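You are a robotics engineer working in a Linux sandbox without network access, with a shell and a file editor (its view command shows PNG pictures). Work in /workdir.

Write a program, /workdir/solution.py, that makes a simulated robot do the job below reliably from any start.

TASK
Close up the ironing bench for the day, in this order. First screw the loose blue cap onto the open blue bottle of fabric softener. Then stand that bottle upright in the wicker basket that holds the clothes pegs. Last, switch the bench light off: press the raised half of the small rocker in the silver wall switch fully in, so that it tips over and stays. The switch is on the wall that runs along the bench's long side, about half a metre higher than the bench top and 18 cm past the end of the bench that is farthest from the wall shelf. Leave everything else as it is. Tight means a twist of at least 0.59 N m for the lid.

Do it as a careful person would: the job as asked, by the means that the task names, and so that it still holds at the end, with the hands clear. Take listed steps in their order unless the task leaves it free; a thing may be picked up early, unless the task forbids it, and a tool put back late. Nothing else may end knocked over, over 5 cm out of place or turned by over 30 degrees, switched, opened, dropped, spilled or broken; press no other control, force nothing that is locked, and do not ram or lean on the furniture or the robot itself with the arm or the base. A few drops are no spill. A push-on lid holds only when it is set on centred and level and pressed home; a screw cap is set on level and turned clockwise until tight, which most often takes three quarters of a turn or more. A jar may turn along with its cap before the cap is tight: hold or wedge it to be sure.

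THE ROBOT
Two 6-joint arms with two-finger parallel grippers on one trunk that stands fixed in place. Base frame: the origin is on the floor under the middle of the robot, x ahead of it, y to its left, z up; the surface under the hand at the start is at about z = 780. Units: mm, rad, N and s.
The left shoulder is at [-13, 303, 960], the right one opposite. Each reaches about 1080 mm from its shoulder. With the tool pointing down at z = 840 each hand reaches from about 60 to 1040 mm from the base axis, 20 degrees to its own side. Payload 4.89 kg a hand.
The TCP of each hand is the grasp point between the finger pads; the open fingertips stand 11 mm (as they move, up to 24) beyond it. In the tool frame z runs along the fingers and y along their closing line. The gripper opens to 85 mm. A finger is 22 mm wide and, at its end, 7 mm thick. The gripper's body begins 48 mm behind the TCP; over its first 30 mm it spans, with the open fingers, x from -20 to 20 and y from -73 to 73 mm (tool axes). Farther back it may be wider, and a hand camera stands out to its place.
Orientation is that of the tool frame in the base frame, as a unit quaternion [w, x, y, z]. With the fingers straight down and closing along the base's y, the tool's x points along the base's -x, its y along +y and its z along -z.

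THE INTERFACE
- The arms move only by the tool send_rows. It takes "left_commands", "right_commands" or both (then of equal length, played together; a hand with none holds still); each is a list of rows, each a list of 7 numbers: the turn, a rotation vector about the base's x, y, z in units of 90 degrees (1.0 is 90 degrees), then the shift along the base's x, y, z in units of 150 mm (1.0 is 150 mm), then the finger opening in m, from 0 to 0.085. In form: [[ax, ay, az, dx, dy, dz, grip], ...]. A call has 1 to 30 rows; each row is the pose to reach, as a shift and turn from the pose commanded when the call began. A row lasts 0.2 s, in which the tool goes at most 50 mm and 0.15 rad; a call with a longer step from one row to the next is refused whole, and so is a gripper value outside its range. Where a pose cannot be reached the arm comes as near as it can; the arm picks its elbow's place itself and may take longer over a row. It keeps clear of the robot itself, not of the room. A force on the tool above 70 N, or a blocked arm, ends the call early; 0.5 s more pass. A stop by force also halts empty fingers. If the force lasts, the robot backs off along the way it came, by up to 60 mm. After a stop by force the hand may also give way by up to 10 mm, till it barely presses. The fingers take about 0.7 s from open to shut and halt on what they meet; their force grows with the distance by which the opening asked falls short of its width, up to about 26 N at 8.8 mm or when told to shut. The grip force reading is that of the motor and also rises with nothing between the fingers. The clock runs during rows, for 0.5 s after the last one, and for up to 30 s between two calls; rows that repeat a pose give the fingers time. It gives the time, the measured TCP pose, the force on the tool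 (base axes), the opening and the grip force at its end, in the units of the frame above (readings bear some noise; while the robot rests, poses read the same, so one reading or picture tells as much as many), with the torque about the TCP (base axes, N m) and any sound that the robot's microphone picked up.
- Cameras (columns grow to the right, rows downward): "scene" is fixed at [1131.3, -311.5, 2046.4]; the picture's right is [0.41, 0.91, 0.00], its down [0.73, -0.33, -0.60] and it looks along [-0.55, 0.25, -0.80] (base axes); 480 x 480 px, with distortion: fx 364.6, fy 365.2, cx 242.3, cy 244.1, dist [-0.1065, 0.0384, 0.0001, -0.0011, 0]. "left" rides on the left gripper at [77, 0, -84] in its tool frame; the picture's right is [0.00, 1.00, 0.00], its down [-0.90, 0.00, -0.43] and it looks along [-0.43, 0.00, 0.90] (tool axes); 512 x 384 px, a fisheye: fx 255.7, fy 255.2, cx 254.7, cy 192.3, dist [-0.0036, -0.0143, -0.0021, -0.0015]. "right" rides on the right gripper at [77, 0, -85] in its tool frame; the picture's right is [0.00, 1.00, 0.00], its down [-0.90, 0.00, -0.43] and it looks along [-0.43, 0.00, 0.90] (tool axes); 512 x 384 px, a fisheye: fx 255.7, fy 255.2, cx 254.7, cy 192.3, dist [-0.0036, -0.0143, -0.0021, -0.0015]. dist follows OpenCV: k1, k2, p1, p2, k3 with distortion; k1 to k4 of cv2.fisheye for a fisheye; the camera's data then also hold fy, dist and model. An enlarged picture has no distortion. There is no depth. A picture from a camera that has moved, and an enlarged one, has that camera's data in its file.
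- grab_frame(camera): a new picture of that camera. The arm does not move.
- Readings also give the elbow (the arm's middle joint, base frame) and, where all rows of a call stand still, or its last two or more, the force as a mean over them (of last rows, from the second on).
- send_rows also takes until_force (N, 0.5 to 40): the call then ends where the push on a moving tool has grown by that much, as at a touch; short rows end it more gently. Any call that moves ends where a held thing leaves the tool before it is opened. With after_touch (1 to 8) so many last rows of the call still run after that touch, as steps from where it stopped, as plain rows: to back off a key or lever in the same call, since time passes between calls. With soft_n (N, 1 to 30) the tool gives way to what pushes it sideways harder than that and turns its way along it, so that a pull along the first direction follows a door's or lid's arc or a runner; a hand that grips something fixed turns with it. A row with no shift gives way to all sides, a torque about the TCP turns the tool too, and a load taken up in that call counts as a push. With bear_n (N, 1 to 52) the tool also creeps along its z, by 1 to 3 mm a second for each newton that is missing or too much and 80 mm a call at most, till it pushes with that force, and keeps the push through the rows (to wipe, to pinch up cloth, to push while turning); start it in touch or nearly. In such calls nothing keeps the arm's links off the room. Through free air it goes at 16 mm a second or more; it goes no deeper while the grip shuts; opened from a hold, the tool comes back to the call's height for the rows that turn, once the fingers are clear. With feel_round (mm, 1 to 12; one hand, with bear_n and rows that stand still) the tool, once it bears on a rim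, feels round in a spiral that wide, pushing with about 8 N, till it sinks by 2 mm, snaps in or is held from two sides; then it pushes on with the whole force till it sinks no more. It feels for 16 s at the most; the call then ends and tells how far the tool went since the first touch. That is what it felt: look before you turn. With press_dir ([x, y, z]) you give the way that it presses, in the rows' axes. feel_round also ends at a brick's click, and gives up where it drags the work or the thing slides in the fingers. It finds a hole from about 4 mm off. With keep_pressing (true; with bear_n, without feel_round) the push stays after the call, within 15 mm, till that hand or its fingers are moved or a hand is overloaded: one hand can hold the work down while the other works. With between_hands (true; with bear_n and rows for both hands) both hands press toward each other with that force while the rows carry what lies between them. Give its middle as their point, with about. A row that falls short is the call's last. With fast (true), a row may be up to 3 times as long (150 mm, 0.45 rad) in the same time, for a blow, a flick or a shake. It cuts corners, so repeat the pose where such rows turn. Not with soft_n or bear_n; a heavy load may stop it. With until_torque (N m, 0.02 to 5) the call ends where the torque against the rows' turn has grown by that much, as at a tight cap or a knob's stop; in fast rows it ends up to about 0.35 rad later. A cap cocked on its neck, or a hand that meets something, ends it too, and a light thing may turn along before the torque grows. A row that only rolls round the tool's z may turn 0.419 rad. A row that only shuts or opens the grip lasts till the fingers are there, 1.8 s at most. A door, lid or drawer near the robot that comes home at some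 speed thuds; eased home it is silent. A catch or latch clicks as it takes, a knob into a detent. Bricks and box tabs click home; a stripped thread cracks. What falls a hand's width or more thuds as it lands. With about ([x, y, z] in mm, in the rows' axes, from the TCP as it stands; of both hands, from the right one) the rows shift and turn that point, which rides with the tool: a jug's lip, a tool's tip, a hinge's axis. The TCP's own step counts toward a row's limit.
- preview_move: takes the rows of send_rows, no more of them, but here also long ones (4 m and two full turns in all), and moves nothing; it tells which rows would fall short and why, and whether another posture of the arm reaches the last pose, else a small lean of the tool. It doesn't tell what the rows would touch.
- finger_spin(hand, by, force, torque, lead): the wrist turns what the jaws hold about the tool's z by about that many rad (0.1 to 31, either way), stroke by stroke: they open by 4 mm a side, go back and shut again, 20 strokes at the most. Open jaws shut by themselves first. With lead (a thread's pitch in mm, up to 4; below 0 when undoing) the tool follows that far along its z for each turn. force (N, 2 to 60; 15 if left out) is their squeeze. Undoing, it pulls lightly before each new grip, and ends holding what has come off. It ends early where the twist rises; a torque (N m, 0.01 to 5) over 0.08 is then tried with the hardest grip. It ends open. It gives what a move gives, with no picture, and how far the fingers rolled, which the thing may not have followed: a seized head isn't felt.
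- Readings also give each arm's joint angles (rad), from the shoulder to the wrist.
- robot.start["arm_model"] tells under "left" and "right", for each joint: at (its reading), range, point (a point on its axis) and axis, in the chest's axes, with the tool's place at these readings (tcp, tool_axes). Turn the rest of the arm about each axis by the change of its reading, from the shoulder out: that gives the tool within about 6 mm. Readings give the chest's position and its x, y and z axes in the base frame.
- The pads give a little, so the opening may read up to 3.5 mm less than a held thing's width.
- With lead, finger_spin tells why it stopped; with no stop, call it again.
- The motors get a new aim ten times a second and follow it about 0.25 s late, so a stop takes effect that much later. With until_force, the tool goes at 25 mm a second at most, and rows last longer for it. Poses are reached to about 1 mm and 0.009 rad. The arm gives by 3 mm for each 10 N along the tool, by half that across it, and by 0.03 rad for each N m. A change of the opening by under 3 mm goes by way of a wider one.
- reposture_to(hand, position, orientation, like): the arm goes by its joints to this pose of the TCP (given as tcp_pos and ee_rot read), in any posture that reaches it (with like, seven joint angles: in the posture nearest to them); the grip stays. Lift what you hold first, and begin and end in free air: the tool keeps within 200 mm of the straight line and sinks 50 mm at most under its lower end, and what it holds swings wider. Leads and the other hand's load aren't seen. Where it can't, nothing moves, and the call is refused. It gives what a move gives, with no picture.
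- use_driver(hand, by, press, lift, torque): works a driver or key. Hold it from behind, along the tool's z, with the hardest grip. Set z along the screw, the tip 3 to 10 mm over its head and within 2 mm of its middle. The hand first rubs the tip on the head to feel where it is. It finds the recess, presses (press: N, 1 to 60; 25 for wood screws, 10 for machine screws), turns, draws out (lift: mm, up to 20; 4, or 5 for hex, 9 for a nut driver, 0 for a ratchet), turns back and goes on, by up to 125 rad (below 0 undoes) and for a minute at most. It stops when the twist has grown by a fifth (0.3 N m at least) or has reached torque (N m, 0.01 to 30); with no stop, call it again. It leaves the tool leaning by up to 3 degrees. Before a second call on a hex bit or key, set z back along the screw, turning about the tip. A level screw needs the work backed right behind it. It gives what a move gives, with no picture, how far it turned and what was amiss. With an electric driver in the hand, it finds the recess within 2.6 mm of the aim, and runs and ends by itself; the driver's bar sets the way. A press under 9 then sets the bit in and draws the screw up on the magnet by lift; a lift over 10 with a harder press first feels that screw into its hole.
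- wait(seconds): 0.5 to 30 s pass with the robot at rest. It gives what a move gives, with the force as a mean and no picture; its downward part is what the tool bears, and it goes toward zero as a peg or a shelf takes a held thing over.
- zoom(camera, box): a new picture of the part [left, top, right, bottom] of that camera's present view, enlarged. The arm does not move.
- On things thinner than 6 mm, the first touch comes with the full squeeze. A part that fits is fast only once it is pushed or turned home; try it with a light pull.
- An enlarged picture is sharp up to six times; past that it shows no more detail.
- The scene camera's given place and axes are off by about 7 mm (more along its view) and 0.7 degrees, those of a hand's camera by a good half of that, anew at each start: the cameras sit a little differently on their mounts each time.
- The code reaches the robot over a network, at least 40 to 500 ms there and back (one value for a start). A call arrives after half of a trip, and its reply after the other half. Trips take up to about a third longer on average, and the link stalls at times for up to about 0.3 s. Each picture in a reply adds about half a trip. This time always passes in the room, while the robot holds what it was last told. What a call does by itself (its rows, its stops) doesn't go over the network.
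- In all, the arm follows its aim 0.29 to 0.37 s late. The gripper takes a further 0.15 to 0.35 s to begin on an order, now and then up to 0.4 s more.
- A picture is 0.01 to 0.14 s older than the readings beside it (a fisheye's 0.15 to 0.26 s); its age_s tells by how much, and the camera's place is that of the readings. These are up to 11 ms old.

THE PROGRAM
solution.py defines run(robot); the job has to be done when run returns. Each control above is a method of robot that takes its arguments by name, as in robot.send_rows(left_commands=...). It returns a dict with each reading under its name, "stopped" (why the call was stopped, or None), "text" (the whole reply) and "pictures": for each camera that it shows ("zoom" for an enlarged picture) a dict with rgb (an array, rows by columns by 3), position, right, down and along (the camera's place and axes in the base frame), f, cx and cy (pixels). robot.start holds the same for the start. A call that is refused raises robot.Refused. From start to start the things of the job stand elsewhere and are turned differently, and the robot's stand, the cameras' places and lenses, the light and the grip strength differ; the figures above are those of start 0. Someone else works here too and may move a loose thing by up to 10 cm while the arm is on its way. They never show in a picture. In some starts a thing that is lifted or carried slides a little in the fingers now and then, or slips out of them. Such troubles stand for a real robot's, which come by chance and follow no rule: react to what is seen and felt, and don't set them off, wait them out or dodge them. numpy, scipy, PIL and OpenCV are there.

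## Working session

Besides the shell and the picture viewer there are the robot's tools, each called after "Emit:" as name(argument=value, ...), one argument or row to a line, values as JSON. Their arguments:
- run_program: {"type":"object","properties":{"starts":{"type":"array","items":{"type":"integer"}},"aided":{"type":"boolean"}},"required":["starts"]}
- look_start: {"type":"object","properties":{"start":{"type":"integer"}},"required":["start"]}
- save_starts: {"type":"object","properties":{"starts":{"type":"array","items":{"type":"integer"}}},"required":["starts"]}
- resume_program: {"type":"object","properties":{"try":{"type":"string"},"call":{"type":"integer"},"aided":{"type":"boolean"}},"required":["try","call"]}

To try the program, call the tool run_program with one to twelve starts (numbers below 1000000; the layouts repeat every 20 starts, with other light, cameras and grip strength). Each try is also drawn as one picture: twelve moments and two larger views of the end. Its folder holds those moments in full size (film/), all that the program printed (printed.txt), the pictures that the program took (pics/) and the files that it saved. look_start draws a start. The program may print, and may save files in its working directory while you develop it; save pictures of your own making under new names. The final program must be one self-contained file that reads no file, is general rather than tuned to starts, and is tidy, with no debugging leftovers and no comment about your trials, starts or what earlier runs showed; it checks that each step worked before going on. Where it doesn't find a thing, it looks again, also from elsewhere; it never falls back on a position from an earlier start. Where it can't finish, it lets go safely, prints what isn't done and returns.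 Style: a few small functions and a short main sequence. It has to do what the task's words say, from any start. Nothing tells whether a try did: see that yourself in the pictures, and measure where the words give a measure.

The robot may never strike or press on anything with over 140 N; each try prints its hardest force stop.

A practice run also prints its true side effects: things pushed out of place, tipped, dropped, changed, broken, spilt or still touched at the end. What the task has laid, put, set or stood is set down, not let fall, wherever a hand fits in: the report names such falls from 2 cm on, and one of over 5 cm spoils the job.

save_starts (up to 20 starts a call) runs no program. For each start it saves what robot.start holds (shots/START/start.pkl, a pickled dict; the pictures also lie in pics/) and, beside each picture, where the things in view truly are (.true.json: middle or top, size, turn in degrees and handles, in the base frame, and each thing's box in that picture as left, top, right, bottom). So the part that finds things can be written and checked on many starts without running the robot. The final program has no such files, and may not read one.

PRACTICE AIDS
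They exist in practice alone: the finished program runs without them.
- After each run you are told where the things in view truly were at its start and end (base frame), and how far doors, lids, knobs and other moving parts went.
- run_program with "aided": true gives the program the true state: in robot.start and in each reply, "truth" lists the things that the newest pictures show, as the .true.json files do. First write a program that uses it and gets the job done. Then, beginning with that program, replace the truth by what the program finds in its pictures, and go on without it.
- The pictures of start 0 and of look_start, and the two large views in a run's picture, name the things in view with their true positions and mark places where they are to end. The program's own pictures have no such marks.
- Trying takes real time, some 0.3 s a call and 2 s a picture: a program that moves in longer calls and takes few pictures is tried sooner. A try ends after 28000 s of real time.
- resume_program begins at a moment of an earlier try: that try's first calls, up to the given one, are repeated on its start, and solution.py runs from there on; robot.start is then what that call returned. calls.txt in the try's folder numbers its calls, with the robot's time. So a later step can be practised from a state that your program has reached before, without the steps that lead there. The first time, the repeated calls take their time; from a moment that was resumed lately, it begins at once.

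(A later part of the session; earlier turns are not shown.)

View /tmp/ends.png

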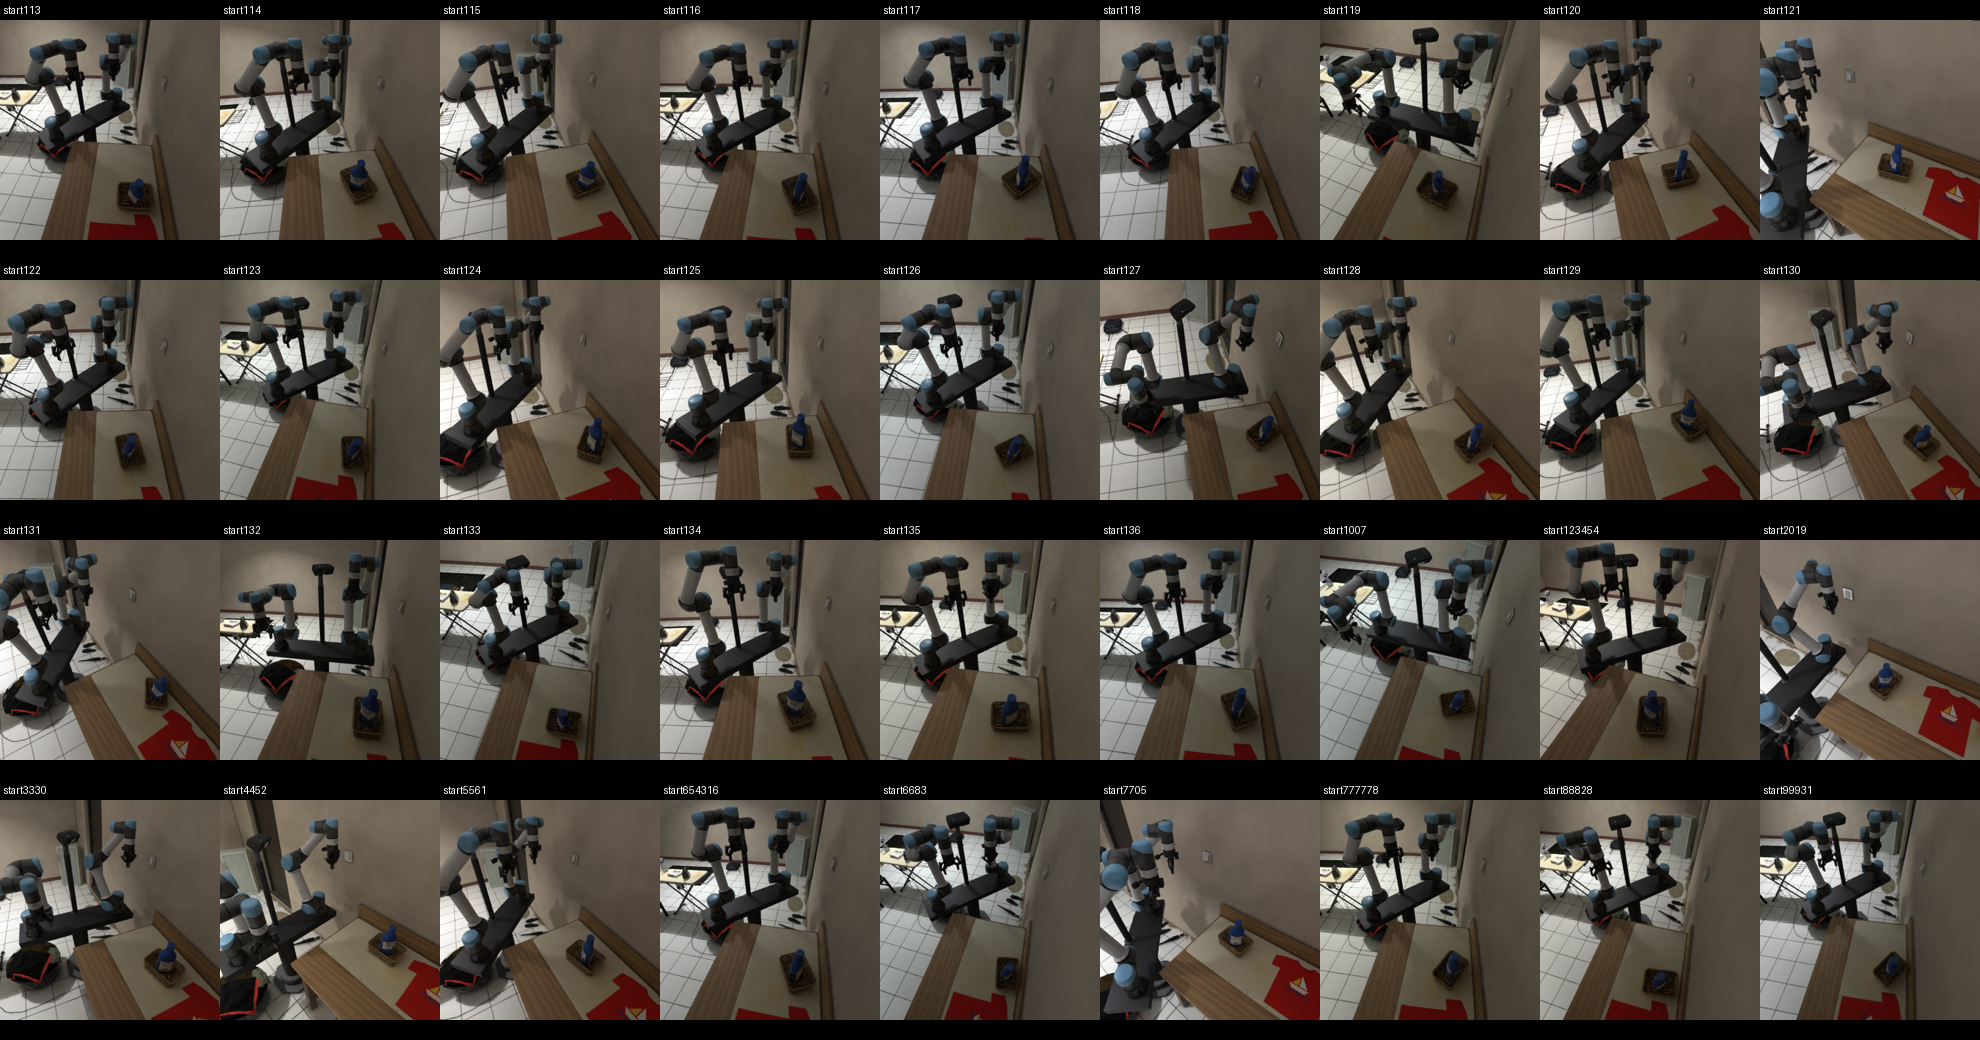

